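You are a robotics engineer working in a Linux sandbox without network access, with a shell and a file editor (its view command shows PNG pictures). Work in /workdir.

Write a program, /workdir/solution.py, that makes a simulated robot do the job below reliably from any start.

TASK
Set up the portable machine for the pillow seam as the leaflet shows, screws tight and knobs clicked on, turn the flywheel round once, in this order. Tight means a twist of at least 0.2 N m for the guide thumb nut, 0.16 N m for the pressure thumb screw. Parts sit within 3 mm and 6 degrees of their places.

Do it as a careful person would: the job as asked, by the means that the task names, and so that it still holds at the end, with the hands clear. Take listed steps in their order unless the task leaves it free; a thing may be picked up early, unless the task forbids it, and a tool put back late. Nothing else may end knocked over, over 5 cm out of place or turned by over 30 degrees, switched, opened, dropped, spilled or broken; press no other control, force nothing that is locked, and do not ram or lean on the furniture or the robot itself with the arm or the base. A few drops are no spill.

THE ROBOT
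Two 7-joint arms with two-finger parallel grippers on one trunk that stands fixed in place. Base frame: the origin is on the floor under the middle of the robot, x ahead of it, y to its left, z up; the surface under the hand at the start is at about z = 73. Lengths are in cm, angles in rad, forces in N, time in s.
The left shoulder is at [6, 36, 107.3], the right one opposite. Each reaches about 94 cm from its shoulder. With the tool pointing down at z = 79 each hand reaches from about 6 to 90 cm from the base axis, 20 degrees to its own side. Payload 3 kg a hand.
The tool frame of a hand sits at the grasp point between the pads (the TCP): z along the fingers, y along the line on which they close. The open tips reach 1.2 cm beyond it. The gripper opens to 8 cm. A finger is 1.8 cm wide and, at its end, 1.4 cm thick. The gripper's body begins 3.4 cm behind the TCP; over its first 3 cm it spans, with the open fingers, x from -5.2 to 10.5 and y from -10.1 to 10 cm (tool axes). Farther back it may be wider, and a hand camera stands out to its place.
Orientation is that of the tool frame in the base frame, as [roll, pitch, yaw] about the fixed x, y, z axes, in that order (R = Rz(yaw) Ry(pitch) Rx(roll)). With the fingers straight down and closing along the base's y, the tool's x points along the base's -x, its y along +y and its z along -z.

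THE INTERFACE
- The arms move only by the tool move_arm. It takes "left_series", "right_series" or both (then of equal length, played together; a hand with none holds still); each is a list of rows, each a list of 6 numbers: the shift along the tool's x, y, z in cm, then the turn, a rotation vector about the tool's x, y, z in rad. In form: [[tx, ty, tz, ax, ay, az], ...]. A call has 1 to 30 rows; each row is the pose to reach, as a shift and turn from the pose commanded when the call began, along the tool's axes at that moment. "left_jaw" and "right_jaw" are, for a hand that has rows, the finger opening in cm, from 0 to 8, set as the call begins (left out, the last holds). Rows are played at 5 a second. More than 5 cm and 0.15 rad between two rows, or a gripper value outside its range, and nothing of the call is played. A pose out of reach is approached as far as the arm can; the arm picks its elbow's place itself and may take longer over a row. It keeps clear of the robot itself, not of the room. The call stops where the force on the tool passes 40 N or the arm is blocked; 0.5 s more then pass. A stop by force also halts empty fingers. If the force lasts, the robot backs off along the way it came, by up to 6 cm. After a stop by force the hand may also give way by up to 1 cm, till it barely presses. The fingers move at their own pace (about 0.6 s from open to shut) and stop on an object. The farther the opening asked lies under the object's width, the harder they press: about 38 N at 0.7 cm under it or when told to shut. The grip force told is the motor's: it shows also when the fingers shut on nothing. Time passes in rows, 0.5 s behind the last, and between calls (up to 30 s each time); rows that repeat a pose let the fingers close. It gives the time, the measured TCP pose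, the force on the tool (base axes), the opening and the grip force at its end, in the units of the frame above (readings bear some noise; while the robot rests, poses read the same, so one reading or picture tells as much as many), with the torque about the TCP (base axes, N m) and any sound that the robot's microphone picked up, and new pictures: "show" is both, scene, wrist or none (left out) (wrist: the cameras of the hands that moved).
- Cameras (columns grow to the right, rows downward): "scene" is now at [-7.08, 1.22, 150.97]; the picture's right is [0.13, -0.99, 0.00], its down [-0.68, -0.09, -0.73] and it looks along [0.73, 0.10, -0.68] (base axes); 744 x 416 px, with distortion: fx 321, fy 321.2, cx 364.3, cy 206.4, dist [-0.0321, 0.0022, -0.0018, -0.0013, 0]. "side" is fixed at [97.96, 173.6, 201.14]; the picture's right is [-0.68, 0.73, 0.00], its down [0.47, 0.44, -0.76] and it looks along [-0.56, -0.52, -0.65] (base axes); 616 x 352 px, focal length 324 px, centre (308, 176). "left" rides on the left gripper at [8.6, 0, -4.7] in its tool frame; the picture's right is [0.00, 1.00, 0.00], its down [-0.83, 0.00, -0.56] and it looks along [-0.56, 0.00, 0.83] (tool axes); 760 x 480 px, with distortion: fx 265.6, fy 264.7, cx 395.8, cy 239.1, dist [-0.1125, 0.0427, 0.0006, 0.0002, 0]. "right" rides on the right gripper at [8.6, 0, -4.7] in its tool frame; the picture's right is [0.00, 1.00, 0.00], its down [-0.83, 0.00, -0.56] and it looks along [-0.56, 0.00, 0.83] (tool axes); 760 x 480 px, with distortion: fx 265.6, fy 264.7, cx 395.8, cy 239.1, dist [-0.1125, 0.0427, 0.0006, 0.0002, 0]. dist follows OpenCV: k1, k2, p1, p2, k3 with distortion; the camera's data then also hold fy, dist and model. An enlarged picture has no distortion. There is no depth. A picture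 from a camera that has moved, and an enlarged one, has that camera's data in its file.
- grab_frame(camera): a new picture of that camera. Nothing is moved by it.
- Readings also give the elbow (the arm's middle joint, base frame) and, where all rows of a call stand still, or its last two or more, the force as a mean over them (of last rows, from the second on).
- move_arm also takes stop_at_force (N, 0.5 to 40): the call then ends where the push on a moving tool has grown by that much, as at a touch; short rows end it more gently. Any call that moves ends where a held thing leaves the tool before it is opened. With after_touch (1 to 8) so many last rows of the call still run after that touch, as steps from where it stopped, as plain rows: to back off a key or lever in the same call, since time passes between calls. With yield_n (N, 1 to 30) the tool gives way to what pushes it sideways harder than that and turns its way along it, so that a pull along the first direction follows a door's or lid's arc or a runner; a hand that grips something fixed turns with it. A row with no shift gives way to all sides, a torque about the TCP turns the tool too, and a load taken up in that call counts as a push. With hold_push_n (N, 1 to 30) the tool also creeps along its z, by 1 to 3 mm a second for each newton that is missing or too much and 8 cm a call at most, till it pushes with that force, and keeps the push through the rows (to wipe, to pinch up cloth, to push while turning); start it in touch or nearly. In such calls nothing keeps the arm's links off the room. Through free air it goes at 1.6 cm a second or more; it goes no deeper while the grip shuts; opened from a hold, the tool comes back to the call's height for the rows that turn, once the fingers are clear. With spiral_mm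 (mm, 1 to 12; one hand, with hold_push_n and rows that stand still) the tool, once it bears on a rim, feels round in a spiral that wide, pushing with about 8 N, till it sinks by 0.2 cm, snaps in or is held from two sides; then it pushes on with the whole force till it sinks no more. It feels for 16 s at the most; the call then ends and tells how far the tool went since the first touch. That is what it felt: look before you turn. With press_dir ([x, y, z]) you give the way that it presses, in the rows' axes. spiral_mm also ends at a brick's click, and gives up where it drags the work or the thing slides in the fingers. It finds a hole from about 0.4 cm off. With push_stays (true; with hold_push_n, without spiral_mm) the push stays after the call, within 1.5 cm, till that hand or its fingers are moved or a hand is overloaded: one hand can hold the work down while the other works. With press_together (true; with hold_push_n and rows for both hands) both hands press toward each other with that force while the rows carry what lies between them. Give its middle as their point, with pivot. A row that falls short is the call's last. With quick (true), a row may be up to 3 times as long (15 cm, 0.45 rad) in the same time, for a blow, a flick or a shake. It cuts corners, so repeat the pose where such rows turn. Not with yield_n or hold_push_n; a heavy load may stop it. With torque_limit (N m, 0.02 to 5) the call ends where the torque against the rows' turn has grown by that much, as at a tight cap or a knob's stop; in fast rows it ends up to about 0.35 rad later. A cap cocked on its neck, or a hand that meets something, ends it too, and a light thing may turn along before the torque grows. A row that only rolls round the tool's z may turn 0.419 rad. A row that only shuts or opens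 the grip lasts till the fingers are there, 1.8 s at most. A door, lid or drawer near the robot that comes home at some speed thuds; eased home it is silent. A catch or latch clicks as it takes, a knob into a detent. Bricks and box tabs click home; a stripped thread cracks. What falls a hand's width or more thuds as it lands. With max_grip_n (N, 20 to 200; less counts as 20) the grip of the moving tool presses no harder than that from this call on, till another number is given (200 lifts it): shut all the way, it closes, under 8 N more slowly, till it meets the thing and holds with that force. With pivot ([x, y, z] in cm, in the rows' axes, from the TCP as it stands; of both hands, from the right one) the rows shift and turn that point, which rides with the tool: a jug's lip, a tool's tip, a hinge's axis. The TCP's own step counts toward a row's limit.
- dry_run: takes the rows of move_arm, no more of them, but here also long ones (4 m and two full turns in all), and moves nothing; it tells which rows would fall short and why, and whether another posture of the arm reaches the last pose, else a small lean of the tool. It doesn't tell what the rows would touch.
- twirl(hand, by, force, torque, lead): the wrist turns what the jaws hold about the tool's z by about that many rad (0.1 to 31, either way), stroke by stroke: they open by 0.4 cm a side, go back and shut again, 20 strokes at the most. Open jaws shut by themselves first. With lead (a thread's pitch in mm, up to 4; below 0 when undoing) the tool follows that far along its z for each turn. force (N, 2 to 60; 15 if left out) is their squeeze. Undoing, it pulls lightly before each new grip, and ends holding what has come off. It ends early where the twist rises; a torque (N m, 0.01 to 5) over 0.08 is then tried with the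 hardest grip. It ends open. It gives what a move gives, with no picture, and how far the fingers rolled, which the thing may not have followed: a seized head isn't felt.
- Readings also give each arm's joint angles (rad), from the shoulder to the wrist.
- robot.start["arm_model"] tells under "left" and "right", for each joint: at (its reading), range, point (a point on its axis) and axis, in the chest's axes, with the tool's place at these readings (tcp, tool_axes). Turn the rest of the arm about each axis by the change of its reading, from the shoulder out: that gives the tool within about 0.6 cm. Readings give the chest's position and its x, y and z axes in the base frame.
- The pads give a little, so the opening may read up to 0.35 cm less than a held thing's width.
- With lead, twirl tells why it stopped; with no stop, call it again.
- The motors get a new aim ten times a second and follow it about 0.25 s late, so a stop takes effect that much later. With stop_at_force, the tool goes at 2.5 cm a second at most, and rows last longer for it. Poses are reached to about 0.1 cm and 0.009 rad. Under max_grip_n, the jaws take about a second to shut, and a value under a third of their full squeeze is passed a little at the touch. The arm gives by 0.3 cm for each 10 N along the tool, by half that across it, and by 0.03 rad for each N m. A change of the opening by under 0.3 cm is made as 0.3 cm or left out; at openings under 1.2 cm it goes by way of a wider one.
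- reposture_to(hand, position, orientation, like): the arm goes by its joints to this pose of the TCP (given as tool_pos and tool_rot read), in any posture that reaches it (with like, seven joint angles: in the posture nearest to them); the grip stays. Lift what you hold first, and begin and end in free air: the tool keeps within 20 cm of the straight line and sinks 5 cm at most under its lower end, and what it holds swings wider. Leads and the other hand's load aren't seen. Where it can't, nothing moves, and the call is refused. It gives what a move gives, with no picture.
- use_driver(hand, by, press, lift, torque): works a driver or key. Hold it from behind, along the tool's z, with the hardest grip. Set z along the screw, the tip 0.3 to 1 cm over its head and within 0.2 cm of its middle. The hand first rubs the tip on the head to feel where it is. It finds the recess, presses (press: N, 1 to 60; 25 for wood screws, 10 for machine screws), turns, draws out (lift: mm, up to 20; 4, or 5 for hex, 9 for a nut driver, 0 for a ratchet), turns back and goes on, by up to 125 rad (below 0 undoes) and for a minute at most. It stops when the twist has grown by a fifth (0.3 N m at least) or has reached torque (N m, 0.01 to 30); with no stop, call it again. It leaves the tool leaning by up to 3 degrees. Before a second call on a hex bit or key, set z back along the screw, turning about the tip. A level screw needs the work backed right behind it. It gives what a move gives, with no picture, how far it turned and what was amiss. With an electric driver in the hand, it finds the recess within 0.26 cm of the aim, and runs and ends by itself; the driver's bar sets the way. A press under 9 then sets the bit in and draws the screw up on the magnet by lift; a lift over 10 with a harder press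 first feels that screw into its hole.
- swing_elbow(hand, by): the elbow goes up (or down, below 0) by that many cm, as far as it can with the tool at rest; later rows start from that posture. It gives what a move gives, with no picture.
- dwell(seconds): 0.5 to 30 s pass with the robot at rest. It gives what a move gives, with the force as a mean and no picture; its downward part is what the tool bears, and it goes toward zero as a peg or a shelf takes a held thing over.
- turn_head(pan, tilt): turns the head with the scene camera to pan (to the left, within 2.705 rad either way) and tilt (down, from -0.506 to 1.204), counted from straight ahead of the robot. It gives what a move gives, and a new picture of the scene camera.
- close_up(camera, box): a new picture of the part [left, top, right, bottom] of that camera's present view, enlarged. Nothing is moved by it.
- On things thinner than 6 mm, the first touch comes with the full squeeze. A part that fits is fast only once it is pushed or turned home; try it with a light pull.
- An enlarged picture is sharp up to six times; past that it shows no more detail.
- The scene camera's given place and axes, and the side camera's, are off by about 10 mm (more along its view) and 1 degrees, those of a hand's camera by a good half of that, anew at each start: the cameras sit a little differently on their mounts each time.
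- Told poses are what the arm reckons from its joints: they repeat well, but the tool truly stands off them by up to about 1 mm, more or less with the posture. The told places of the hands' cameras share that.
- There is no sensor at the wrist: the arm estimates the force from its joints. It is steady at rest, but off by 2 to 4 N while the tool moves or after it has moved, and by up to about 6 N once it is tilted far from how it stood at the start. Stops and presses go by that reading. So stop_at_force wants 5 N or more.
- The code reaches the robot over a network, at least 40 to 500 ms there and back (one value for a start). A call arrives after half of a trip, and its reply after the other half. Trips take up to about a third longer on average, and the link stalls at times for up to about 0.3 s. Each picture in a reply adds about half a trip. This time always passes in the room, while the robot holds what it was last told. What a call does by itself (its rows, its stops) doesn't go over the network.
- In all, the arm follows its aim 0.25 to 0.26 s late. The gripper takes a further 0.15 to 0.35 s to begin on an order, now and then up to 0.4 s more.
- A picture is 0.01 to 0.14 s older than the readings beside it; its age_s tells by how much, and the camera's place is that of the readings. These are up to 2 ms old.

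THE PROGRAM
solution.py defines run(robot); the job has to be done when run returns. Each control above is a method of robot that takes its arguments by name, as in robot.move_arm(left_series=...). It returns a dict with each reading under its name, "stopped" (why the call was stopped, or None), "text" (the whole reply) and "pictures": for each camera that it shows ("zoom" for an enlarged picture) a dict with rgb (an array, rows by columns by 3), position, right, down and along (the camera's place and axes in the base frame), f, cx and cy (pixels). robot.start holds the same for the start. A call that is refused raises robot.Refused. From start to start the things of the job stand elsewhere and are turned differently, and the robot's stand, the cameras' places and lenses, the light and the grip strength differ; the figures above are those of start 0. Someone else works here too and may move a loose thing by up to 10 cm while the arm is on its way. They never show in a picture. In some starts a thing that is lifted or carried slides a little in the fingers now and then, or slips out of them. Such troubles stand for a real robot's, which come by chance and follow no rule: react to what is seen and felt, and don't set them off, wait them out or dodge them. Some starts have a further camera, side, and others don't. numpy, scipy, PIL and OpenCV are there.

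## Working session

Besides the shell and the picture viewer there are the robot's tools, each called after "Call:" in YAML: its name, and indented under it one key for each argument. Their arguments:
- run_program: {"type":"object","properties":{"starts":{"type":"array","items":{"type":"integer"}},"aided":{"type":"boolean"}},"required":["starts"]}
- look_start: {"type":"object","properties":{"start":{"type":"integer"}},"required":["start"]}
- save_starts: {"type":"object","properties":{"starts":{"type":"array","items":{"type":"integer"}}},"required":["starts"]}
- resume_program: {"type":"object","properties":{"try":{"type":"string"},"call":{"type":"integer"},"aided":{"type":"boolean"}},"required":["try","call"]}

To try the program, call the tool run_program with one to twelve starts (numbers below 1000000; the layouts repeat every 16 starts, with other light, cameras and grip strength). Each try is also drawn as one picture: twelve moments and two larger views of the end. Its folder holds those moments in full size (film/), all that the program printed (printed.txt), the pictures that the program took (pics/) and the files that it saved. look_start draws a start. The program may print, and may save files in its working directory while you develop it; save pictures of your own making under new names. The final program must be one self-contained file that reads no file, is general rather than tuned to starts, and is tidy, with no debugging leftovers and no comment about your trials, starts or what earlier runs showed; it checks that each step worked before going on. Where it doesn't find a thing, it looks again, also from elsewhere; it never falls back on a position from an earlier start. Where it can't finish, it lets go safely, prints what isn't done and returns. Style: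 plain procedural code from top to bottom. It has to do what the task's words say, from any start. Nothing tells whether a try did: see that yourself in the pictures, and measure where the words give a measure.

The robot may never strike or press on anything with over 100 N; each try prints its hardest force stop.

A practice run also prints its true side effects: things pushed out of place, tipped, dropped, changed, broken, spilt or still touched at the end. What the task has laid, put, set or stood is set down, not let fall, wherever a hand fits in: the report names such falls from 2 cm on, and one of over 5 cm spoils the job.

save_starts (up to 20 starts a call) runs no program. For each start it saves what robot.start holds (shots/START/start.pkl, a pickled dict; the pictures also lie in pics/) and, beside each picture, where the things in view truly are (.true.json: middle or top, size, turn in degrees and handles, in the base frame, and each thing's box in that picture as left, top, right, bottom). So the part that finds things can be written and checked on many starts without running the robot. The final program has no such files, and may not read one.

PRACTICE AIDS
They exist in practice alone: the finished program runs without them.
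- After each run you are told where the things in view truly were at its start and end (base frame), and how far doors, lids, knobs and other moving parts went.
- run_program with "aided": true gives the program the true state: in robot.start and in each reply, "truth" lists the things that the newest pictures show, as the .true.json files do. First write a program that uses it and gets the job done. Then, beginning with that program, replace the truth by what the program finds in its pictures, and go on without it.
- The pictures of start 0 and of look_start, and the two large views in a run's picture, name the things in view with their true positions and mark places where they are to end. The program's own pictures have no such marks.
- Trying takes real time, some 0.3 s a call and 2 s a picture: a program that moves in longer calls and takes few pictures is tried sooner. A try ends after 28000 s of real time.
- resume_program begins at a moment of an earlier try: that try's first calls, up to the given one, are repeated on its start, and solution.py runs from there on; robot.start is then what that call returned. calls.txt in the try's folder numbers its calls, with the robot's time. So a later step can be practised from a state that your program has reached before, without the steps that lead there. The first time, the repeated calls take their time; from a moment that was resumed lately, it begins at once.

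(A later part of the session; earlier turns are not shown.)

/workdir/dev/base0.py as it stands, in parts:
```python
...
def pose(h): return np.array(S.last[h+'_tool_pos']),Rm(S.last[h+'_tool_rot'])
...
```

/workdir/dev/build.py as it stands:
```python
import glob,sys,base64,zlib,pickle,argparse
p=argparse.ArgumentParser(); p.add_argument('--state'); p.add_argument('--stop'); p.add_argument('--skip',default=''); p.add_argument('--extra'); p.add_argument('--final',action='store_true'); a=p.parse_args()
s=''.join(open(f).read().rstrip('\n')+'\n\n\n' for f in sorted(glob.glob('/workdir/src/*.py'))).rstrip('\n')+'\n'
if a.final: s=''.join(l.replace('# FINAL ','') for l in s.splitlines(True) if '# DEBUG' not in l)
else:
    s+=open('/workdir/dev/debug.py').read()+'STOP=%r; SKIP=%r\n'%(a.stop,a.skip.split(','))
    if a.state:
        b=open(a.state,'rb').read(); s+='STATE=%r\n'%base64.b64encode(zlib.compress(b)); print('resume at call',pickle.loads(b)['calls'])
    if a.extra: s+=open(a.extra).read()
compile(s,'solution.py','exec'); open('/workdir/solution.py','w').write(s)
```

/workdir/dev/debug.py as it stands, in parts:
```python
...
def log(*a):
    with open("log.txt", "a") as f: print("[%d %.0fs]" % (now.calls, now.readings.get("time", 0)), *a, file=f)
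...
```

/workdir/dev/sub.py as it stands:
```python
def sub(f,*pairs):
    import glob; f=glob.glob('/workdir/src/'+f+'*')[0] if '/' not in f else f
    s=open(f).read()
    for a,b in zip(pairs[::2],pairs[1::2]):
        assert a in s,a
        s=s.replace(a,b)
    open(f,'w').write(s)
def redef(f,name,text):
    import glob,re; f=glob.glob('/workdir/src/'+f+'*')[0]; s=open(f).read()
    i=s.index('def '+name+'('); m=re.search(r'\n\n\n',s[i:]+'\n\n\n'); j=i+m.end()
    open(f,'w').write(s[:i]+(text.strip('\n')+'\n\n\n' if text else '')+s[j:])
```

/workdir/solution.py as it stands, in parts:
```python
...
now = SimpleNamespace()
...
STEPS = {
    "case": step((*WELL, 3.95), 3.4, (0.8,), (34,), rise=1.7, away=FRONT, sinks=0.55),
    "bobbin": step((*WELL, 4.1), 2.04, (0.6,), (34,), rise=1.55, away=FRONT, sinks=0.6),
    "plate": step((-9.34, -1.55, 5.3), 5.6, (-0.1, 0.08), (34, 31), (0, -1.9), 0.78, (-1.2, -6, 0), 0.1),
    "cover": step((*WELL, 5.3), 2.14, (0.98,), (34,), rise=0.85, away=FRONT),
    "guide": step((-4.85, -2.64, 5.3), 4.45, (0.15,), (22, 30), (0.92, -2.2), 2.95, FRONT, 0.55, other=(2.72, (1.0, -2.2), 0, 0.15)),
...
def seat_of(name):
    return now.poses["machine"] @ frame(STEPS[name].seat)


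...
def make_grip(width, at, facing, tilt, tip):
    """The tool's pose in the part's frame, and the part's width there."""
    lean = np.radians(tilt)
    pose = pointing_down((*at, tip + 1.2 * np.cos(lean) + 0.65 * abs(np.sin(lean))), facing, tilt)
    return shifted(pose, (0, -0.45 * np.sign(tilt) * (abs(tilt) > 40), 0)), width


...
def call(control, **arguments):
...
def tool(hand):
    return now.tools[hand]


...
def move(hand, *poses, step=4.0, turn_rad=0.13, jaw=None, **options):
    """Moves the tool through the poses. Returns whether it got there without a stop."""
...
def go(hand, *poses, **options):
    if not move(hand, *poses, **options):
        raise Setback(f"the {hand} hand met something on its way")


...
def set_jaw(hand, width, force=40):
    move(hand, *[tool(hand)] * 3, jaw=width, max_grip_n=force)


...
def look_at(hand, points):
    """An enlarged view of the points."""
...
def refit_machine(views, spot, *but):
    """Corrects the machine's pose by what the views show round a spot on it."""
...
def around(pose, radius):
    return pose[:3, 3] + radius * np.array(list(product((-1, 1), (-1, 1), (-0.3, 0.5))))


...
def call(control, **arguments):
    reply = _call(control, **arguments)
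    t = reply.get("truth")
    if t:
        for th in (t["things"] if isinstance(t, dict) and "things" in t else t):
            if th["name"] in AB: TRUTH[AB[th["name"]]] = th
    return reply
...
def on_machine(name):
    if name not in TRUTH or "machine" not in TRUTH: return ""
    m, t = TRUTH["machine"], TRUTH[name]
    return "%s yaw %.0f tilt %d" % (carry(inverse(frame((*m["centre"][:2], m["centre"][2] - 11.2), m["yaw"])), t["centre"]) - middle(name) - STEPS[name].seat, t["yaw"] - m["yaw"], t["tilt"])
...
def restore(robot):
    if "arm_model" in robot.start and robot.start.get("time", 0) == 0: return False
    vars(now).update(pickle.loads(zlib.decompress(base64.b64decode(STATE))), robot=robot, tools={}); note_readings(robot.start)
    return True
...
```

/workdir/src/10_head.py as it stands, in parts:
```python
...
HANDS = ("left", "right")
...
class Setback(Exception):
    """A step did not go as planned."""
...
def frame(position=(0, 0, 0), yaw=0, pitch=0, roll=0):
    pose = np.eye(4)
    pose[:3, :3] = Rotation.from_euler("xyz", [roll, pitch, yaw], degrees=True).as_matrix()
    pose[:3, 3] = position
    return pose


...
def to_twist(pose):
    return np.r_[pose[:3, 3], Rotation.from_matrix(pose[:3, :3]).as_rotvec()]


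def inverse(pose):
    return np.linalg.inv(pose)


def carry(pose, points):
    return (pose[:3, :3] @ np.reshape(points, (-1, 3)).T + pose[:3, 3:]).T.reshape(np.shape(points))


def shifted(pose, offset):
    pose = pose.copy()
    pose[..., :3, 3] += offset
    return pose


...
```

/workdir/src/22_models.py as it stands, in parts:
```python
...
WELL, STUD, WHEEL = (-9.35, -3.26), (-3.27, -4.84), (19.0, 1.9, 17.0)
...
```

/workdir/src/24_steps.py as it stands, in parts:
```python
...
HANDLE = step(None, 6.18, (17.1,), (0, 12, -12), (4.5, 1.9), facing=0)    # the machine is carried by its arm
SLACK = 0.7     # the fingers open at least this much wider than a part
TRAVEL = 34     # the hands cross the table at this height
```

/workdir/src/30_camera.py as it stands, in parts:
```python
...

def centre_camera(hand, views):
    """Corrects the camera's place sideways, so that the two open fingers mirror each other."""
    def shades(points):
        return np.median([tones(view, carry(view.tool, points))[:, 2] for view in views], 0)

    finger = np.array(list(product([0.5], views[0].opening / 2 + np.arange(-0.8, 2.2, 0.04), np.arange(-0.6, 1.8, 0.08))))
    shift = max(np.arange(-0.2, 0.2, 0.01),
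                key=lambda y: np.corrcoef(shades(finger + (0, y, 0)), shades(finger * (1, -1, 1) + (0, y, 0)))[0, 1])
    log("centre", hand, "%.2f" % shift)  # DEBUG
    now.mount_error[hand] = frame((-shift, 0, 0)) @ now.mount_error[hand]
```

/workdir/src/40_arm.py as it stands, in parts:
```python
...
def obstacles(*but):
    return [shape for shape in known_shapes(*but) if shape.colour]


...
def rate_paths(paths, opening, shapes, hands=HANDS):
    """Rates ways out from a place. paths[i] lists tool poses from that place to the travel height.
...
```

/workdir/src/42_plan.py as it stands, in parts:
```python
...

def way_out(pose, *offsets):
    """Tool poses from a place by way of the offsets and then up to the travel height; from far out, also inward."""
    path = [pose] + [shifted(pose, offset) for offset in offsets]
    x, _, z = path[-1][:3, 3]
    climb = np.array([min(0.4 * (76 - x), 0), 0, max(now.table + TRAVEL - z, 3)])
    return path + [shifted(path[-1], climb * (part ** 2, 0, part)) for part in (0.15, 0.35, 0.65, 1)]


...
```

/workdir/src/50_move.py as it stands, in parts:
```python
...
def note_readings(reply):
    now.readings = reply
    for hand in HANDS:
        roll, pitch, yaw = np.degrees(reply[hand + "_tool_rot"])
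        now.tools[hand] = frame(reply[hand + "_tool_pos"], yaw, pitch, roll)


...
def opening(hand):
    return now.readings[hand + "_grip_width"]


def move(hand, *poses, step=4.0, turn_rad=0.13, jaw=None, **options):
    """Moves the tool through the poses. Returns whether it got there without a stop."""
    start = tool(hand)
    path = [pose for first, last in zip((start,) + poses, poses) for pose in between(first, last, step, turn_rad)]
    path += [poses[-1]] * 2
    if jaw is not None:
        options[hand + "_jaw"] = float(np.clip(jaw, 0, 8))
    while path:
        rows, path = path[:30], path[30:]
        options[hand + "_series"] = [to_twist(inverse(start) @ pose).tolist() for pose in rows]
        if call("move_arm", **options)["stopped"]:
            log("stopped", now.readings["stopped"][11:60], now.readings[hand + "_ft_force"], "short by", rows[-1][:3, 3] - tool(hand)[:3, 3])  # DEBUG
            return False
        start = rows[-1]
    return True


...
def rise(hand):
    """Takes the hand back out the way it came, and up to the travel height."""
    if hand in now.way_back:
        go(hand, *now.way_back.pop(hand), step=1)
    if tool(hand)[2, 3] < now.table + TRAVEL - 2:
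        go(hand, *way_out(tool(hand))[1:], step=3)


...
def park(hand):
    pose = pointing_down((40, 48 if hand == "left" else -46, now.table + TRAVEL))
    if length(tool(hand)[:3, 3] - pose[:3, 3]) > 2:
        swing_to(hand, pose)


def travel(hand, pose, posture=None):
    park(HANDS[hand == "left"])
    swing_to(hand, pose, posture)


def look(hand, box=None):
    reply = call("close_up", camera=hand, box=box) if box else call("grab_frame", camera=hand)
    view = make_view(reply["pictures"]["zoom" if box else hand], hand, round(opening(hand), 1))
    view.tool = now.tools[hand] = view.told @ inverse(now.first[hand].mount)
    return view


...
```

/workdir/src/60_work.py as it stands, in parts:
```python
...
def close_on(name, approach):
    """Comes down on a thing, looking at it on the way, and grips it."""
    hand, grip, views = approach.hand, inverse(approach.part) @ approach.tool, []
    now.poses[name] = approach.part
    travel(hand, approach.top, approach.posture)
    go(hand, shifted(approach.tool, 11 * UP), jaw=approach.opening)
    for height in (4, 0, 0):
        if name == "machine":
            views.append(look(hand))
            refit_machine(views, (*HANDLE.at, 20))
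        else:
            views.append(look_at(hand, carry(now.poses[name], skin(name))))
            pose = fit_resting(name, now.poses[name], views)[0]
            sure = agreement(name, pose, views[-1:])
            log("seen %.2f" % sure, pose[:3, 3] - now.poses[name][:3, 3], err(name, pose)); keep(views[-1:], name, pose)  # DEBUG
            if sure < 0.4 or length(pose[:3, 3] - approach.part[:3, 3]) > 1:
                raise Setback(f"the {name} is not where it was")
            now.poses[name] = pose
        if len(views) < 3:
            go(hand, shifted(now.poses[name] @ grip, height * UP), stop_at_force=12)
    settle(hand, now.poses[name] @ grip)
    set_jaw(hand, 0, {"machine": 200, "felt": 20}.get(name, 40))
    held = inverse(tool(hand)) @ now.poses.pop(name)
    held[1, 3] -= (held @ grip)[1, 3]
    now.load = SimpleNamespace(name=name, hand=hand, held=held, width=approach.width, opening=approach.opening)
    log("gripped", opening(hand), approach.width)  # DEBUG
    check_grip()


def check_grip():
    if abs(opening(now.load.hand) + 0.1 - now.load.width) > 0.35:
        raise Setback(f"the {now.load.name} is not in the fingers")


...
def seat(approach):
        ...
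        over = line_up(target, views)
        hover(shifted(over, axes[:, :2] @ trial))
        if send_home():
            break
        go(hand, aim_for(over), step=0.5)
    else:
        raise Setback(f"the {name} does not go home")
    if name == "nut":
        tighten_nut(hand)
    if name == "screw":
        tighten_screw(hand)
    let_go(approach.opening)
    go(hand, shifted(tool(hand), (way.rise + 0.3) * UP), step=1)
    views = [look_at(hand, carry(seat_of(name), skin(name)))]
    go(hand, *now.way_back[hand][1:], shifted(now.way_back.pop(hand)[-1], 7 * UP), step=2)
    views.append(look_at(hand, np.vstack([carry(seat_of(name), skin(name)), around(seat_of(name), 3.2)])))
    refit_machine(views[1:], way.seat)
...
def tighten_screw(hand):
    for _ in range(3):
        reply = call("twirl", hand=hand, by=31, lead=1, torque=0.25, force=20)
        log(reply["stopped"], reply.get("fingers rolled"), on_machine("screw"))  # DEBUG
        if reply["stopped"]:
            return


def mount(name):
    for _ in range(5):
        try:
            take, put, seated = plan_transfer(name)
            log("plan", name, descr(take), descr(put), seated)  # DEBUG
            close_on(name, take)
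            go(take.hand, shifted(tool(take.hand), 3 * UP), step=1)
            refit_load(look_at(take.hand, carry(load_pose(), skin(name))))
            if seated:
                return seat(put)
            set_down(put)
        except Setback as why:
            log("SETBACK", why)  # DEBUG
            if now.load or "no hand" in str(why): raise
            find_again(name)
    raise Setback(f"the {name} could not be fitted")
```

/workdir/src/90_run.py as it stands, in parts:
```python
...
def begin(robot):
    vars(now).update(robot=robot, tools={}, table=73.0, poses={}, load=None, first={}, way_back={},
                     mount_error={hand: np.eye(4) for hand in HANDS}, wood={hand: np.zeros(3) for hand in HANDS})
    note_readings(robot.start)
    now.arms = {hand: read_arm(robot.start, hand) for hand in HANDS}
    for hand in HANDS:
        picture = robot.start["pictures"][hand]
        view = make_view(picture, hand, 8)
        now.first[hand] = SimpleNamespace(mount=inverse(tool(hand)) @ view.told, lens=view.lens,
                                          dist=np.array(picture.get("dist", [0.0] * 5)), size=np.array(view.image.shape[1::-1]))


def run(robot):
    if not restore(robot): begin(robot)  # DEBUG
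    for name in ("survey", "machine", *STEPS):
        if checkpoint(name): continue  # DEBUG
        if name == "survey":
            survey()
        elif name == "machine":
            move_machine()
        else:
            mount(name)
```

```bash
cd /workdir && grep -E "SEATED|SETBACK|lowered|!!|refused|pressed" runs/024_start8/log.txt | cut -c1-420; grep -E "stroke" runs/024_start8/log.txt | awk 'NR%4==0 || (NR>26 && NR<38)' | cut -c1-130
```

```text
[257 431s] lowered [-0.1  -0.04  0.05] [-0.7, -1.5, -0.1] ERR [ 0.   -0.04  0.  ] tilt 0/2
[285 484s] lowered [-0.09 -0.03  1.99] [-0.7, -0.5, -0.6] ERR [ 0.07 -0.13 -0.03] tilt 0/0
[286 488s] pressed 8 [0.11 0.   0.39] [0.1, -1.3, 0.7] stopped in row 10 (left hand): it sank and bears again, or is held from two sides; the commanded pose is now the measured one ['the left tool went since the first touch: [0.18, 0.0, -2.18]']
[287 490s] lowered [ 0.11  0.01 -0.16] [-0.3, -2.3, 0.3] ERR [ 0.06 -0.11 -0.08] tilt 1/1
[292 496s] SEATED guide 0.76 [ 0.    0.07 -0.04  0.05  0.27 -0.86] true [-0.   -0.15 -0.11] yaw 0 tilt 0
[307 527s] reposture refused [-1.93  0.26  1.86  2.27  0.2   0.64 -1.03] [ 2.51  0.17 -1.98  2.3  -0.19  0.49  0.69]
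[308 532s] reposture refused [-1.82  0.09  2.37  2.28 -0.59  0.56  0.96] [ 2.51  0.17 -1.98  2.3  -0.19  0.49  0.69]
[319 549s] lowered [-0.01 -0.01  0.04] [-0.9, -1.6, 1.2] ERR [-0.02 -0.02 -0.06] tilt 5/0
[500 1152s] SETBACK the nut does not come tight
[332 592s] stroke [-8.6, 1.9, -2.9] [0.36, 0.04, 0.06] 2.46 [-0.05 -0.02 -0.1 ] yaw 146 tilt 0 [66.3, 4.2, 84.2] -91.0
[344 632s] stroke [-11.0, 1.5, 0.5] [0.09, 0.15, 0.03] 2.46 [ 0.06 -0.12 -0.1 ] yaw 266 tilt 0 [66.4, 4.2, 84.2] -91.0
[356 670s] stroke [-7.1, -0.5, -0.3] [0.22, 0.28, -0.03] 2.46 [-0.04 -0.12 -0.2 ] yaw 26 tilt 0 [66.4, 4.2, 84.2] -91.0
[368 710s] stroke [-11.8, 1.0, 1.7] [0.28, 0.09, 0.1] 2.46 [-0.05 -0.02 -0.3 ] yaw 146 tilt 0 [66.4, 4.2, 84.2] -91.0
[380 748s] stroke [-10.9, -0.4, 5.4] [0.28, 0.24, 0.13] 2.46 [-0.04 -0.12 -0.3 ] yaw 266 tilt 0 [66.5, 4.2, 84.2] -91.0
[392 788s] stroke [-10.0, 2.8, 4.8] [0.24, -0.06, 0.09] 2.46 [-0.04 -0.12 -0.4 ] yaw 27 tilt 0 [66.5, 4.2, 84.2] -91.0
[401 818s] stroke [-3.6, 0.3, -0.2] [0.27, 0.07, 0.19] 2.46 [-0.04 -0.12 -0.5 ] yaw 206 tilt 0 [66.5, 4.2, 84.2] -91.0
[404 828s] stroke [-9.1, 1.2, 1.9] [0.15, 0.18, 0.08] 2.46 [-0.04 -0.12 -0.5 ] yaw 146 tilt 0 [66.5, 4.2, 84.2] -91.0
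[407 838s] stroke [-4.9, -0.5, -1.2] [0.14, 0.03, 0.13] 2.46 [-0.04 -0.12 -0.5 ] yaw 86 tilt 0 [66.5, 4.2, 84.2] -91.0
[410 848s] stroke [-6.0, -2.4, -0.8] [0.26, 0.07, 0.12] 2.46 [-0.04 -0.12 -0.5 ] yaw 26 tilt 0 [66.5, 4.2, 84.2] -91.0
[413 858s] stroke [-5.3, -1.4, -1.2] [0.14, 0.19, 0.12] 2.46 [-0.04 -0.12 -0.5 ] yaw -33 tilt 0 [66.5, 4.2, 84.2] -91.0
[416 868s] stroke [-8.0, 0.5, -0.9] [0.24, 0.16, 0.23] 2.46 [-0.04 -0.12 -0.5 ] yaw 266 tilt 0 [66.5, 4.2, 84.2] -91.0
[419 877s] stroke [-7.0, -1.0, -0.7] [0.26, 0.09, 0.09] 2.46 [-0.04 -0.12 -0.6 ] yaw 206 tilt 0 [66.5, 4.2, 84.2] -91.0
[422 887s] stroke [-8.7, -0.5, 2.2] [0.24, 0.29, 0.05] 2.46 [-0.04 -0.12 -0.6 ] yaw 146 tilt 0 [66.5, 4.2, 84.2] -91.0
[425 897s] stroke [-6.5, 1.1, -1.7] [0.22, 0.03, 0.13] 2.46 [-0.04 -0.12 -0.6 ] yaw 87 tilt 0 [66.5, 4.2, 84.2] -91.0
[428 907s] stroke [-2.6, 0.6, -1.5] [0.33, -0.03, 0.22] 2.52 [-0.04 -0.12 -0.6 ] yaw 37 tilt 0 [66.5, 4.2, 84.2] -91.0
[431 916s] stroke [-2.6, 1.1, 1.3] [0.19, 0.15, 0.23] 2.52 [-0.04 -0.12 -0.6 ] yaw 37 tilt 0 [66.5, 4.2, 84.2] -91.0
[440 948s] stroke [0.8, 1.0, 0.0] [0.08, 0.18, 0.29] 2.52 [-0.04 -0.12 -0.6 ] yaw 34 tilt 0 [66.5, 4.2, 84.2] -91.0
[452 989s] stroke [-1.7, -0.6, 0.9] [0.02, 0.22, 0.27] 2.49 [-0.05 -0.02 -0.6 ] yaw 32 tilt 0 [66.4, 4.2, 84.2] -91.0
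[464 1029s] stroke [-1.4, -0.4, 1.2] [-0.1, -0.03, 0.41] 2.49 [-0.05 -0.02 -0.6 ] yaw 30 tilt 0 [66.4, 4.2, 84.2] -91.0
[476 1069s] stroke [0.1, 1.2, -2.4] [-0.19, 0.26, 0.18] 2.46 [-0.05 -0.02 -0.6 ] yaw 28 tilt 0 [66.4, 4.2, 84.2] -91.0
[488 1113s] stroke [-2.0, 0.0, -1.2] [0.13, 0.33, 0.28] 2.46 [-0.05 -0.02 -0.6 ] yaw 25 tilt 0 [66.4, 4.2, 84.2] -91.0
[500 1152s] stroke [-5.4, 0.3, 1.2] [-0.06, 0.32, 0.19] 2.46 [-0.05 -0.02 -0.6 ] yaw 23 tilt 0 [66.4, 4.2, 84.2] -91.0
```

```bash
cd /workdir && ls -l --time-style=full-iso runs/024_start8/state* runs/024_start8/solution.py runs/023_start8/state* | awk '{print substr($7,1,8),$9}'; grep -h "gripper_force" runs/*/printed.txt | sort | uniq -c | sort -rn | head -8 | cut -c1-100; cat > /tmp/x.py <<'E'
def run(robot):
    restore(robot); hand="left"
    refit_machine([look_at(hand, around(seat_of("nut"), 5))], STEPS["nut"].seat)
    c=tool(hand)[:3,3].copy()
    for force,tip,tilt,turn,speed in ((30,0,31,15,.08),(200,0,31,15,.08),(200,0,31,15,.02),(200,-.35,31,15,.08),(200,-.35,31,15,.02),(200,-.35,20,10,.08),(200,-.35,10,8,.08),(200,-.35,10,8,.02),(200,-.35,31,30,.08)):
        first,last=(seat_of("nut") @ make_grip(0, (0, 0), 90 + yaw, tilt, tip)[0] for yaw in (turn/2, -turn/2))
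        first[:2,3]=last[:2,3]=c[:2]
        go(hand, *[tool(hand)] * 3, first, jaw=3.3)
        set_jaw(hand,0,force); g=now.readings["left_gripper_force"]
        move(hand,last,turn_rad=speed); a=np.r_[now.readings["left_ft_force"],now.readings["left_ft_torque"]]
        call("move_arm",left_series=[[0]*6]*5,left_jaw=3.3); b=np.r_[now.readings["left_ft_force"],now.readings["left_ft_torque"]]
        print(force,tip,tilt,speed,g,a[5],a-b,on_machine("nut"),now.readings.get("heard"))
    print(TRUTH["nut"])
E
python3 dev/build.py --state runs/024_start8/state_nut.pkl --extra /tmp/x.py
```

```text
08:09:27 runs/023_start8/state_bobbin.pkl
08:08:35 runs/023_start8/state_case.pkl
08:11:16 runs/023_start8/state_cover.pkl
08:12:48 runs/023_start8/state_guide.pkl
08:07:43 runs/023_start8/state_machine.pkl
08:10:20 runs/023_start8/state_plate.pkl
08:06:01 runs/023_start8/state_survey.pkl
08:30:46 runs/024_start8/solution.py
08:35:30 runs/024_start8/state_guide.pkl
08:37:28 runs/024_start8/state_nut.pkl
      6 left_gripper_force: 0.0
      2 right_gripper_force: 0.1
      2 left_gripper_force: 0.1
      1 {'stopped': None, 'time': 3.2, 'left_tool_pos': [44.12, 38.39, 105.53], 'left_tool_rot': [-3
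      1 right_gripper_force: 30.1
      1 right_gripper_force: 30.0
      1 right_gripper_force: 29.2
      1 right_gripper_force: 21.1
resume at call 292
```

Call:
resume_program:
  try: "024_start8"
  call: 431
  aided: true

```text
start 8: the program ran to its end; ended at 998 s after 37 calls; force stops 0; side effects: pm guide is still touched; picture: runs/025_start8/film.png
truly, at the start (base frame, cm): portable machine middle [69.7, 0.1, 84.2], turned -126.0 degrees; bobbin case middle [56.8, 28.0, 74.4], turned -90.0 degrees; wound bobbin middle [56.8, 34.0, 74.3], turned -90.0 degrees; throat plate middle [66.3, 28.5, 74.7], turned -90.0 degrees; bobbin cover middle [56.8, 39.7, 74.5], turned -90.0 degrees; half-inch edge guide middle [77.6, 29.0, 74.3], turned -90.0 degrees; bed extension middle [74.2, 39.0, 75.6], turned -90.0 degrees; spool felt middle [71.8, -28.5, 74.7], turned -90.0 degrees; top spool middle [58.9, -34.8, 75.9], turned 42.0 degrees; spare bobbin middle [58.7, -42.7, 73.6], turned -107.0 degrees; guide thumb nut middle [62.5, 38.5, 74.4], turned -90.0 degrees; pressure thumb screw middle [79.2, -36.5, 74.5], turned -90.0 degrees; tension knob middle [70.1, -22.3, 73.8], turned 99.0 degrees; width knob middle [86.0, -29.1, 73.8], turned 111.0 degrees; spool holder pin middle [75.3, -33.8, 74.5], turned 49.0 degrees; spool cap middle [63.8, -29.7, 74.3], turned -160.0 degrees
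truly, at the end (base frame, cm): portable machine middle [66.6, 4.3, 84.2], turned -91.0 degrees; throat plate middle [65.2, 13.7, 78.4], turned -91.0 degrees; bobbin cover middle [63.5, 13.8, 79.0], turned -91.0 degrees; half-inch edge guide middle [63.9, 9.2, 78.8], turned -92.0 degrees; bed extension middle [74.4, 39.1, 75.6], turned -90.0 degrees; spool felt middle [71.8, -28.5, 74.7], turned -90.0 degrees; top spool middle [58.9, -34.8, 75.9], turned 42.0 degrees; spare bobbin middle [58.7, -42.7, 73.6], turned -107.0 degrees; guide thumb nut middle [61.7, 7.7, 79.9], turned -82.0 degrees; pressure thumb screw middle [79.2, -36.5, 74.5], turned -90.0 degrees; tension knob middle [70.1, -22.3, 73.8], turned 99.0 degrees; width knob middle [86.0, -29.1, 73.8], turned 111.0 degrees; spool holder pin middle [75.3, -33.8, 74.5], turned 49.0 degrees; spool cap middle [63.8, -29.7, 74.3], turned -160.0 degrees; flywheel middle [68.0, -15.0, 89.8], turned to 0.0 degrees (shut 0.0, open 360.0); portable needle bar middle [68.6, 13.6, 89.1], slid to -0.01 (shut -3.0, open 0.2)
truly, parts that move: flywheel turns from 0 (shut) to 360 (open) degrees: 0 at the start, 0 to 0 on the way, 0 at the end; portable needle bar slides from -30 (shut) to 2 (open) mm: -0.1 at the start, -0.1 to -0.1 on the way, -0.1 at the end
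30 0 31 0.08 26.1 0.24 [0.7  2.9  0.7  0.05 0.08 0.25] [-0.05 -0.02 -0.6 ] yaw 36 tilt 0 None
200 0 31 0.08 43.8 0.31 [ 1.5  -1.2   0.1  -0.16 -0.02  0.27] [-0.05 -0.02 -0.6 ] yaw 36 tilt 0 None
200 0 31 0.02 43.6 0.26 [ 1.5  -1.1  -2.7   0.35 -0.08  0.24] [-0.04 -0.12 -0.6 ] yaw 36 tilt 0 None
200 -0.35 31 0.08 43.9 0.35 [1.5  1.7  0.3  0.04 0.08 0.27] [ 0.06 -0.12 -0.6 ] yaw 35 tilt 0 None
200 -0.35 31 0.02 44.5 0.19 [ 0.3   0.4   0.1  -0.11 -0.02  0.06] [-0.04 -0.12 -0.6 ] yaw 24 tilt 0 None
200 -0.35 20 0.08 44.3 0.48 [-1.6   1.5   1.    0.17 -0.01  0.47] [-0.04 -0.12 -0.6 ] yaw 24 tilt 0 None
200 -0.35 10 0.08 43.8 0.54 [-1.4   1.2   1.1  -0.12 -0.36  0.56] [-0.05 -0.02 -0.6 ] yaw 23 tilt 0 None
200 -0.35 10 0.02 44.1 0.51 [ 0.8   1.2   0.6   0.27 -1.01  0.45] [-0.04 -0.12 -0.6 ] yaw 22 tilt 0 None
200 -0.35 31 0.08 44.3 0.36 [ 2.1   2.1   2.4  -0.03 -0.08  0.18] [-0.04 -0.12 -0.6 ] yaw 9 tilt 0 None
{'name': 'guide thumb nut', 'centre': [61.7, 7.7, 79.9], 'size': [2.6, 2.6, 1.4], 'yaw': -82.0, 'tilt': 0, 'foot_top_z': [79.2, 80.6]}
```

```bash
cd /workdir; cat runs/025_start8/log.txt | cut -c1-200; cat > /tmp/x.py <<'E'
def run(robot):
    restore(robot); hand="left"
    refit_machine([look_at(hand, around(seat_of("nut"), 5))], STEPS["nut"].seat)
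    c=tool(hand)[:3,3].copy()
    for force,tip,tilt in ((200,-.2,20),(200,-.2,20),(200,-.2,12),(200,-.35,31)):
        P=[seat_of("nut") @ make_grip(0, (0, 0), 90 + yaw, tilt, tip)[0] for yaw in np.arange(8,-8.1,-2)]
        for p in P: p[:2,3]=c[:2]
        go(hand, *[tool(hand)] * 3, P[0], jaw=3.3)
        set_jaw(hand,0,force); out=["%.2f"%now.readings["left_ft_torque"][2]]
        for p in P[1:]:
            move(hand,p,turn_rad=.02); out.append("%.2f/%d"%(now.readings["left_ft_torque"][2],TRUTH["nut"]["yaw"]+91))
        look_at(hand, around(seat_of("nut"), 2))
        call("move_arm",left_series=[[0]*6]*5,left_jaw=3.3)
        print(force,tip,tilt,*out,now.readings["left_ft_torque"][2],on_machine("nut"))
E
python3 dev/build.py --state runs/024_start8/state_nut.pkl --extra /tmp/x.py
```

```text
[293 918s] machine 0.72 [-0.02  0.08 -0.   -0.01  0.01 -0.7 ] ERR [-0.24 -0.07 -0.14] yaw -0.5
resume at call 292
```

Call:
resume_program:
  try: "024_start8"
  call: 431
  aided: true

```text
start 8: the program ran to its end; ended at 996 s after 49 calls; force stops 0; side effects: none; picture: runs/026_start8/film.png
truly, at the start (base frame, cm): portable machine middle [69.7, 0.1, 84.2], turned -126.0 degrees; bobbin case middle [56.8, 28.0, 74.4], turned -90.0 degrees; wound bobbin middle [56.8, 34.0, 74.3], turned -90.0 degrees; throat plate middle [66.3, 28.5, 74.7], turned -90.0 degrees; bobbin cover middle [56.8, 39.7, 74.5], turned -90.0 degrees; half-inch edge guide middle [77.6, 29.0, 74.3], turned -90.0 degrees; bed extension middle [74.2, 39.0, 75.6], turned -90.0 degrees; spool felt middle [71.8, -28.5, 74.7], turned -90.0 degrees; top spool middle [58.9, -34.8, 75.9], turned 42.0 degrees; spare bobbin middle [58.7, -42.7, 73.6], turned -107.0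 degrees; guide thumb nut middle [62.5, 38.5, 74.4], turned -90.0 degrees; pressure thumb screw middle [79.2, -36.5, 74.5], turned -90.0 degrees; tension knob middle [70.1, -22.3, 73.8], turned 99.0 degrees; width knob middle [86.0, -29.1, 73.8], turned 111.0 degrees; spool holder pin middle [75.3, -33.8, 74.5], turned 49.0 degrees; spool cap middle [63.8, -29.7, 74.3], turned -160.0 degrees
truly, at the end (base frame, cm): portable machine middle [66.5, 4.2, 84.2], turned -91.0 degrees; throat plate middle [65.1, 13.7, 78.4], turned -91.0 degrees; bobbin cover middle [63.4, 13.8, 79.0], turned -91.0 degrees; half-inch edge guide middle [63.8, 9.2, 78.8], turned -92.0 degrees; bed extension middle [74.4, 39.1, 75.6], turned -90.0 degrees; spool felt middle [71.8, -28.5, 74.7], turned -90.0 degrees; top spool middle [58.9, -34.8, 75.9], turned 42.0 degrees; spare bobbin middle [58.7, -42.7, 73.6], turned -107.0 degrees; guide thumb nut middle [61.7, 7.6, 79.9], turned -58.0 degrees; pressure thumb screw middle [79.2, -36.5, 74.5], turned -90.0 degrees; tension knob middle [70.1, -22.3, 73.8], turned 99.0 degrees; width knob middle [86.0, -29.1, 73.8], turned 111.0 degrees; spool holder pin middle [75.3, -33.8, 74.5], turned 49.0 degrees; spool cap middle [63.8, -29.7, 74.3], turned -160.0 degrees; flywheel middle [68.0, -15.0, 89.8], turned to 0.0 degrees (shut 0.0, open 360.0); portable needle bar middle [68.4, 13.6, 89.1], slid to -0.01 (shut -3.0, open 0.2)
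truly, parts that move: flywheel turns from 0 (shut) to 360 (open) degrees: 0 at the start, 0 to 0 on the way, 0 at the end; portable needle bar slides from -30 (shut) to 2 (open) mm: -0.1 at the start, -0.1 to -0.1 on the way, -0.1 at the end
200 -0.2 20 -0.16 0.28/36 0.21/36 0.12/36 0.16/36 0.12/36 -0.06/36 0.04/36 -0.08/36 -0.04 [-0.05 -0.02 -0.6 ] yaw 36 tilt 0
200 -0.2 20 0.17 0.19/36 0.17/35 0.06/35 0.06/35 -0.04/35 -0.27/35 0.05/35 0.23/35 -0.02 [-0.05 -0.02 -0.6 ] yaw 35 tilt 0
200 -0.2 12 -0.23 0.29/35 0.23/34 0.23/34 0.08/34 -0.11/34 -0.23/34 0.02/34 -0.09/34 0.04 [-0.05 -0.02 -0.6 ] yaw 34 tilt 0
200 -0.35 31 0.34 0.35/34 0.44/34 0.10/34 0.06/33 0.15/33 -0.03/33 -0.06/33 0.08/33 -0.01 [-0.05 -0.02 -0.6 ] yaw 33 tilt 0
```

```bash
cd /workdir && python3 - <<'E'
exec(open('dev/sub.py').read())
sub('30','''def centre_camera(hand, views):
    """Corrects the camera's place sideways, so that the two open fingers mirror each other."""''','''def centre_tool(hand, views):
    """Shifts the tool frame sideways to the plane in which the two open fingers mirror each other."""''',
'''    now.mount_error[hand] = frame((-shift, 0, 0)) @ now.mount_error[hand]''','''    now.tool_error[hand] = frame((0, shift, 0))
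    note_readings(now.readings)''')
sub('52','centre_camera','centre_tool')
sub('50','now.tools[hand] = frame(reply[hand + "_tool_pos"], yaw, pitch, roll)','now.tools[hand] = frame(reply[hand + "_tool_pos"], yaw, pitch, roll) @ now.tool_error[hand]',
'''        options[hand + "_series"] = [to_twist(inverse(start) @ pose).tolist() for pose in rows]''','''        options[hand + "_series"] = [to_twist(inverse(start @ told) @ pose @ told).tolist() for pose in rows]''',
'''    start = tool(hand)
    path =''','''    start, told = tool(hand), inverse(now.tool_error[hand])
    path =''',
'view.told @ inverse(now.first[hand].mount)','view.told @ inverse(now.first[hand].mount) @ now.tool_error[hand]',
'''    if tool(hand)[2, 3] < now.table + TRAVEL - 2:''','''    if height_of(tool(hand)) < TRAVEL - 3:''')
sub('90','''mount_error={hand: np.eye(4) for hand in HANDS}, wood={hand: np.zeros(3) for hand in HANDS})''','''mount_error=dict.fromkeys(HANDS, frame()), tool_error=dict.fromkeys(HANDS, frame()),
                     wood=dict.fromkeys(HANDS, np.zeros(3)))''')
sub('42','def way_out(','''def height_of(pose):
    """How high over the table the lowest part of the hand is at this tool pose."""
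    return carry(pose, [(0, 0, 0), (10.6, 0, -5), (-5.2, 0, -4.6), (0, 10.4, -3.4), (0, -10.4, -3.4)])[:, 2].min() - now.table


def way_out(''','''    x, _, z = path[-1][:3, 3]
    climb = np.array([min(0.4 * (76 - x), 0), 0, max(now.table + TRAVEL - z, 3)])''','''    climb = np.array([min(0.4 * (76 - path[-1][0, 3]), 0), 0, max(TRAVEL - height_of(path[-1]), 3)])''')
redef('60','tighten_nut','''
def release_twist(hand, width):
    """Opens the fingers with the arm at rest. Returns the clockwise twist, in N m, that they had held."""
    held = now.readings[hand + "_ft_torque"][2]
    set_jaw(hand, width, HARDEST)
    return held - now.readings[hand + "_ft_torque"][2]


def tighten_nut(hand):
    """Runs the nut down in strokes with a leaning hand, as the machine's arm leaves no room for an upright one."""
    first, last = (seat_of("nut") @ make_grip(0, (0, 0), 90 + yaw, 31, -0.05)[0] for yaw in (38, -22))
    axis, proofs = frame(tool(hand)[:3, 3]), 0
    move(hand, axis @ frame(yaw=-20) @ inverse(axis) @ tool(hand))
    for _ in range(70):
        twist = release_twist(hand, 3.3)
        log("stroke %.2f" % twist, now.readings[hand + "_ft_force"], on_machine("nut"), TRUTH and TRUTH["machine"]["centre"], TRUTH and TRUTH["machine"]["yaw"])  # DEBUG
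        proofs += twist > TIGHT["nut"] + 0.04
        if proofs == 2:
            return
        go(hand, first, turn_rad=0.145)
        set_jaw(hand, 0, HARDEST)
        check_grip()
        move(hand, last, torque_limit=0.5)
        log("  F", now.readings[hand + "_ft_force"])  # DEBUG
    raise Setback("the nut does not come tight")
''')
sub('24','SLACK = 0.7','''TIGHT = {"nut": 0.2, "screw": 0.16}    # N m
HARDEST = 200   # no limit to the grip
SLACK = 0.7''')
sub('60','{"machine": 200, "felt": 20}','{"machine": HARDEST, "felt": 20}',
'''        log(reply["stopped"], reply.get("fingers rolled"), on_machine("screw"))  # DEBUG''','''        log([l for l in reply["text"].splitlines() if not l.startswith(("left", "right", "chest", "head", "time", "truth"))], reply[hand + "_ft_torque"], on_machine("screw"))  # DEBUG''',
'def mount(name):','''def turn_flywheel():
    """Takes the flywheel by its rim, along its axle, and turns its top toward the front in strokes."""
    hub, stroke = frame(WHEEL, pitch=-90) @ frame((0, 0, -0.4)), 92
    out = 8 * now.poses["machine"][:3, 0]
    rolls = [[hub @ frame(yaw=first - part * stroke) for part in (1, 0.5, 0)] for first in range(0, 360, 20)]
    paths = np.array([[*tools[:2], *way_out(tools[2], out)] for tools in now.poses["machine"] @ rolls])
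    ways = list(rate_paths(paths, 8, obstacles()))
    if not ways:
        raise Setback("no hand reaches the flywheel")
    hand, number, _, posture, _ = max(ways, key=lambda way: way[2])
    last, _, first = rolls[number]
    park(hand)
    travel(hand, paths[number, -1], posture)
    views = []
    for part in (1, 0.4, 0):
        go(hand, shifted(now.poses["machine"] @ first, part * out), jaw=8, stop_at_force=12)
        views.append(look_at(hand, around(now.poses["machine"] @ hub, 5)))
        refit_machine(views, WHEEL)
    for _ in range(4):
        go(hand, now.poses["machine"] @ first)
        set_jaw(hand, 0, 25)
        log("wheel", opening(hand), now.readings[hand + "_ft_force"], now.readings[hand + "_ft_torque"])  # DEBUG
        move(hand, now.poses["machine"] @ last, turn_rad=0.1, torque_limit=0.7)
        log("turned", opening(hand), now.readings[hand + "_ft_force"], now.readings[hand + "_ft_torque"]); look(hand)  # DEBUG
        set_jaw(hand, 8)
    go(hand, shifted(tool(hand), out))


def mount(name):''')
sub('90','''("survey", "machine", *STEPS):''','''("survey", "machine", *STEPS, "flywheel"):''','''        else:
            mount(name)''','''        elif name == "flywheel":
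            turn_flywheel()
        else:
            mount(name)
    for hand in HANDS:
        park(hand)''')
E
python3 dev/build.py --skip case,bobbin,plate,cover,guide,nut
```

```text
(no output)
```

Call:
run_program:
  starts: [8,2,4,7]
  aided: true

```text
start 8: the program crashed; ended at 477 s after 279 calls; force stops 0; side effects: pm pressure is still touched; picture: runs/027_start8/film.png
truly, at the start (base frame, cm): portable machine middle [69.7, 0.1, 84.2], turned -126.0 degrees; bobbin case middle [56.8, 28.0, 74.4], turned -90.0 degrees; wound bobbin middle [56.8, 34.0, 74.3], turned -90.0 degrees; throat plate middle [66.3, 28.5, 74.7], turned -90.0 degrees; bobbin cover middle [56.8, 39.7, 74.5], turned -90.0 degrees; half-inch edge guide middle [77.6, 29.0, 74.3], turned -90.0 degrees; bed extension middle [74.2, 39.0, 75.6], turned -90.0 degrees; spool felt middle [71.8, -28.5, 74.7], turned -90.0 degrees; top spool middle [58.9, -34.8, 75.9], turned 42.0 degrees; spare bobbin middle [58.7, -42.7, 73.6], turned -107.0 degrees; guide thumb nut middle [62.5, 38.5, 74.4], turned -90.0 degrees; pressure thumb screw middle [79.2, -36.5, 74.5], turned -90.0 degrees; tension knob middle [70.1, -22.3, 73.8], turned 99.0 degrees; width knob middle [86.0, -29.1, 73.8], turned 111.0 degrees; spool holder pin middle [75.3, -33.8, 74.5], turned 49.0 degrees; spool cap middle [63.8, -29.7, 74.3], turned -160.0 degrees
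truly, at the end (base frame, cm): portable machine middle [66.4, 4.1, 84.2], turned -91.0 degrees; bobbin case middle [56.8, 28.0, 74.4], turned -90.0 degrees; wound bobbin middle [56.8, 34.0, 74.3], turned -90.0 degrees; throat plate middle [66.3, 28.5, 74.7], turned -90.0 degrees; bobbin cover middle [56.8, 39.7, 74.5], turned -90.0 degrees; half-inch edge guide middle [77.6, 29.0, 74.3], turned -90.0 degrees; bed extension middle [66.7, 19.9, 76.3], turned -91.0 degrees; spool felt middle [71.8, -28.5, 74.7], turned -90.0 degrees; top spool middle [58.9, -34.8, 75.9], turned 42.0 degrees; spare bobbin middle [58.7, -42.7, 73.6], turned -107.0 degrees; guide thumb nut middle [62.5, 38.5, 74.4], turned -90.0 degrees; pressure thumb screw middle [68.6, 13.9, 95.5], turned -60.0 degrees; tension knob middle [68.4, 8.2, 94.3], turned 41.0 degrees; width knob middle [68.3, 2.2, 94.3], turned 127.0 degrees; spool holder pin middle [75.4, -33.9, 74.5], turned 4.0 degrees; spool cap middle [63.8, -29.7, 74.3], turned -160.0 degrees
Traceback (most recent call last):
  File "solution.py", line 1461, in run
    mount(name)
    ~~~~~^^^^^^
  File "solution.py", line 1426, in mount
    return seat(put)
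  File "solution.py", line 1338, in seat
    raise Setback(f"the {name} does not go home")
<run_path>.Setback: the screw does not go home

start 2: the program crashed; ended at 321 s after 227 calls; force stops 1, the hardest at 40 N; side effects: none; picture: runs/027_start2/film.png
truly, at the start (base frame, cm): portable machine middle [67.0, -1.2, 84.2], turned 96.0 degrees; bobbin case middle [46.8, 28.0, 74.4], turned -90.0 degrees; wound bobbin middle [44.4, 32.2, 74.3], turned -10.0 degrees; throat plate middle [56.3, 28.5, 74.7], turned -90.0 degrees; bobbin cover middle [46.8, 39.7, 74.5], turned -90.0 degrees; half-inch edge guide middle [67.6, 29.0, 74.3], turned -90.0 degrees; bed extension middle [64.2, 39.0, 75.6], turned -90.0 degrees; spool felt middle [61.8, -28.5, 74.7], turned -90.0 degrees; top spool middle [51.7, -36.2, 75.9], turned -171.0 degrees; spare bobbin middle [45.9, -39.5, 74.3], turned 141.0 degrees; guide thumb nut middle [59.8, 34.1, 74.4], turned 82.0 degrees; pressure thumb screw middle [71.1, -30.2, 74.5], turned 145.0 degrees; tension knob middle [50.4, -31.6, 74.5], turned 86.0 degrees; width knob middle [75.7, -36.6, 73.8], turned 102.0 degrees; spool holder pin middle [56.3, -37.6, 74.5], turned 176.0 degrees; spool cap middle [42.7, -18.0, 73.6], turned -31.0 degrees
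truly, at the end (base frame, cm): portable machine middle [66.2, 3.1, 84.2], turned -90.0 degrees; bobbin case middle [46.8, 28.0, 74.4], turned -90.0 degrees; wound bobbin middle [44.4, 32.2, 74.3], turned -10.0 degrees; throat plate middle [56.3, 28.5, 74.7], turned -90.0 degrees; bobbin cover middle [46.8, 39.7, 74.5], turned -90.0 degrees; half-inch edge guide middle [67.6, 29.0, 74.3], turned -90.0 degrees; bed extension middle [66.3, 18.8, 76.3], turned -90.0 degrees; spool felt middle [61.8, -28.5, 74.7], turned -90.0 degrees; top spool middle [51.7, -36.2, 75.9], turned -171.0 degrees; spare bobbin middle [45.9, -39.5, 74.3], turned 141.0 degrees; guide thumb nut middle [59.8, 34.1, 74.4], turned 82.0 degrees; pressure thumb screw middle [71.1, -30.2, 74.5], turned 145.0 degrees; tension knob middle [68.1, 7.2, 94.3], turned -168.0 degrees; width knob middle [68.1, 1.2, 94.3], turned 133.0 degrees; spool holder pin middle [56.3, -37.8, 74.5], turned -125.0 degrees; spool cap middle [42.7, -18.0, 73.6], turned -31.0 degrees
Traceback (most recent call last):
  File "solution.py", line 1426, in mount
    return seat(put)
  File "solution.py", line 1344, in seat
    go(hand, shifted(tool(hand), (way.rise + 0.3) * UP), step=1)
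    ~~^^^^^^^^^^^^^^^^^^^^^^^^^^^^^^^^^^^^^^^^^^^^^^^^^^^^^^^^^^
  File "solution.py", line 1019, in go
    raise Setback(f"the {hand} hand met something on its way")
<run_path>.Setback: the right hand met something on its way

During handling of the above exception, another exception occurred:

Traceback (most recent call last):
  File "solution.py", line 1461, in run
    mount(name)
    ~~~~~^^^^^^
  File "solution.py", line 1431, in mount
    find_again(name)
    ~~~~~~~~~~^^^^^^
  File "solution.py", line 1147, in find_again
    raise Setback(f"the {name} is nowhere to be seen")
<run_path>.Setback: the tension knob is nowhere to be seen

start 4: the program crashed; ended at 151 s after 93 calls; force stops 0; side effects: none; picture: runs/027_start4/film.png
truly, at the start (base frame, cm): portable machine middle [65.3, 13.9, 84.2], turned 44.0 degrees; bobbin case middle [51.8, 38.0, 74.4], turned -90.0 degrees; wound bobbin middle [52.8, 43.2, 74.3], turned 88.0 degrees; throat plate middle [61.3, 38.5, 74.7], turned -90.0 degrees; bobbin cover middle [51.8, 49.7, 74.5], turned -90.0 degrees; half-inch edge guide middle [72.6, 39.0, 74.3], turned -90.0 degrees; bed extension middle [69.2, 49.0, 75.6], turned -90.0 degrees; spool felt middle [66.8, -18.5, 74.7], turned -90.0 degrees; top spool middle [59.6, -24.2, 75.9], turned 138.0 degrees; spare bobbin middle [49.1, -27.1, 74.3], turned -165.0 degrees; guide thumb nut middle [57.2, 46.9, 74.4], turned 113.0 degrees; pressure thumb screw middle [80.9, -8.7, 73.8], turned -27.0 degrees; tension knob middle [53.2, -21.8, 74.5], turned -146.0 degrees; width knob middle [81.4, -26.4, 73.8], turned -113.0 degrees; spool holder pin middle [66.6, -22.9, 74.5], turned 117.0 degrees; spool cap middle [59.1, -16.4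, 74.3], turned 105.0 degrees
truly, at the end (base frame, cm): portable machine middle [58.4, 13.7, 84.2], turned -90.0 degrees; bobbin case middle [51.8, 38.0, 74.4], turned -90.0 degrees; wound bobbin middle [52.8, 43.2, 74.3], turned 88.0 degrees; throat plate middle [61.3, 38.5, 74.7], turned -90.0 degrees; bobbin cover middle [51.8, 49.7, 74.5], turned -90.0 degrees; half-inch edge guide middle [72.6, 39.0, 74.3], turned -90.0 degrees; bed extension middle [69.2, 49.0, 75.6], turned -90.0 degrees; spool felt middle [66.8, -18.5, 74.7], turned -90.0 degrees; top spool middle [59.6, -24.2, 75.9], turned 138.0 degrees; spare bobbin middle [49.1, -27.1, 74.3], turned -165.0 degrees; guide thumb nut middle [57.2, 46.9, 74.4], turned 113.0 degrees; pressure thumb screw middle [80.9, -8.7, 73.8], turned -27.0 degrees; tension knob middle [53.2, -21.8, 74.5], turned -146.0 degrees; width knob middle [81.4, -26.4, 73.8], turned -113.0 degrees; spool holder pin middle [66.6, -22.9, 74.5], turned 117.0 degrees; spool cap middle [59.1, -16.4, 74.3], turned 105.0 degrees
Traceback (most recent call last):
  File "solution.py", line 1461, in run
    mount(name)
    ~~~~~^^^^^^
  File "solution.py", line 1420, in mount
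    take, put, seated = plan_transfer(name)
                        ~~~~~~~~~~~~~^^^^^^
  File "solution.py", line 918, in plan_transfer
    raise Setback(f"no hand can bring the {name} to its place")
<run_path>.Setback: no hand can bring the extension to its place

start 7: the program crashed; ended at 439 s after 270 calls; force stops 0; side effects: pm pressure is still touched; picture: runs/027_start7/film.png
truly, at the start (base frame, cm): portable machine middle [59.5, 9.0, 84.2], turned -167.0 degrees; bobbin case middle [46.8, 38.0, 74.4], turned -90.0 degrees; wound bobbin middle [46.8, 44.0, 74.3], turned -90.0 degrees; throat plate middle [56.3, 38.5, 74.7], turned -90.0 degrees; bobbin cover middle [46.8, 49.7, 74.5], turned -90.0 degrees; half-inch edge guide middle [67.6, 39.0, 74.3], turned -90.0 degrees; bed extension middle [64.2, 49.0, 75.6], turned -90.0 degrees; spool felt middle [61.8, -18.5, 74.7], turned -90.0 degrees; top spool middle [59.2, -26.6, 75.9], turned 89.0 degrees; spare bobbin middle [58.5, -33.0, 73.6], turned -94.0 degrees; guide thumb nut middle [53.2, 45.3, 74.4], turned -54.0 degrees; pressure thumb screw middle [76.2, -26.8, 73.8], turned -140.0 degrees; tension knob middle [58.0, -8.0, 73.8], turned 0.0 degrees; width knob middle [71.1, -20.5, 74.5], turned 149.0 degrees; spool holder pin middle [63.8, -26.3, 74.5], turned 144.0 degrees; spool cap middle [47.8, -19.7, 74.3], turned -61.0 degrees
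truly, at the end (base frame, cm): portable machine middle [70.2, 14.3, 84.2], turned -90.0 degrees; bobbin case middle [46.8, 38.0, 74.4], turned -90.0 degrees; wound bobbin middle [46.8, 44.0, 74.3], turned -90.0 degrees; throat plate middle [56.3, 38.5, 74.7], turned -90.0 degrees; bobbin cover middle [46.8, 49.7, 74.5], turned -90.0 degrees; half-inch edge guide middle [67.6, 39.0, 74.3], turned -90.0 degrees; bed extension middle [70.3, 30.0, 76.3], turned -90.0 degrees; spool felt middle [61.8, -18.5, 74.7], turned -90.0 degrees; top spool middle [59.2, -26.6, 75.9], turned 89.0 degrees; spare bobbin middle [58.5, -33.0, 73.6], turned -94.0 degrees; guide thumb nut middle [53.2, 45.3, 74.4], turned -54.0 degrees; pressure thumb screw middle [72.1, 24.1, 95.6], turned -60.0 degrees; tension knob middle [72.1, 18.4, 94.3], turned -16.0 degrees; width knob middle [72.1, 12.4, 94.3], turned 179.0 degrees; spool holder pin middle [63.8, -26.1, 74.5], turned 99.0 degrees; spool cap middle [47.8, -19.7, 74.3], turned -61.0 degrees
Traceback (most recent call last):
  File "solution.py", line 1461, in run
    mount(name)
    ~~~~~^^^^^^
  File "solution.py", line 1426, in mount
    return seat(put)
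  File "solution.py", line 1338, in seat
    raise Setback(f"the {name} does not go home")
<run_path>.Setback: the screw does not go home
```

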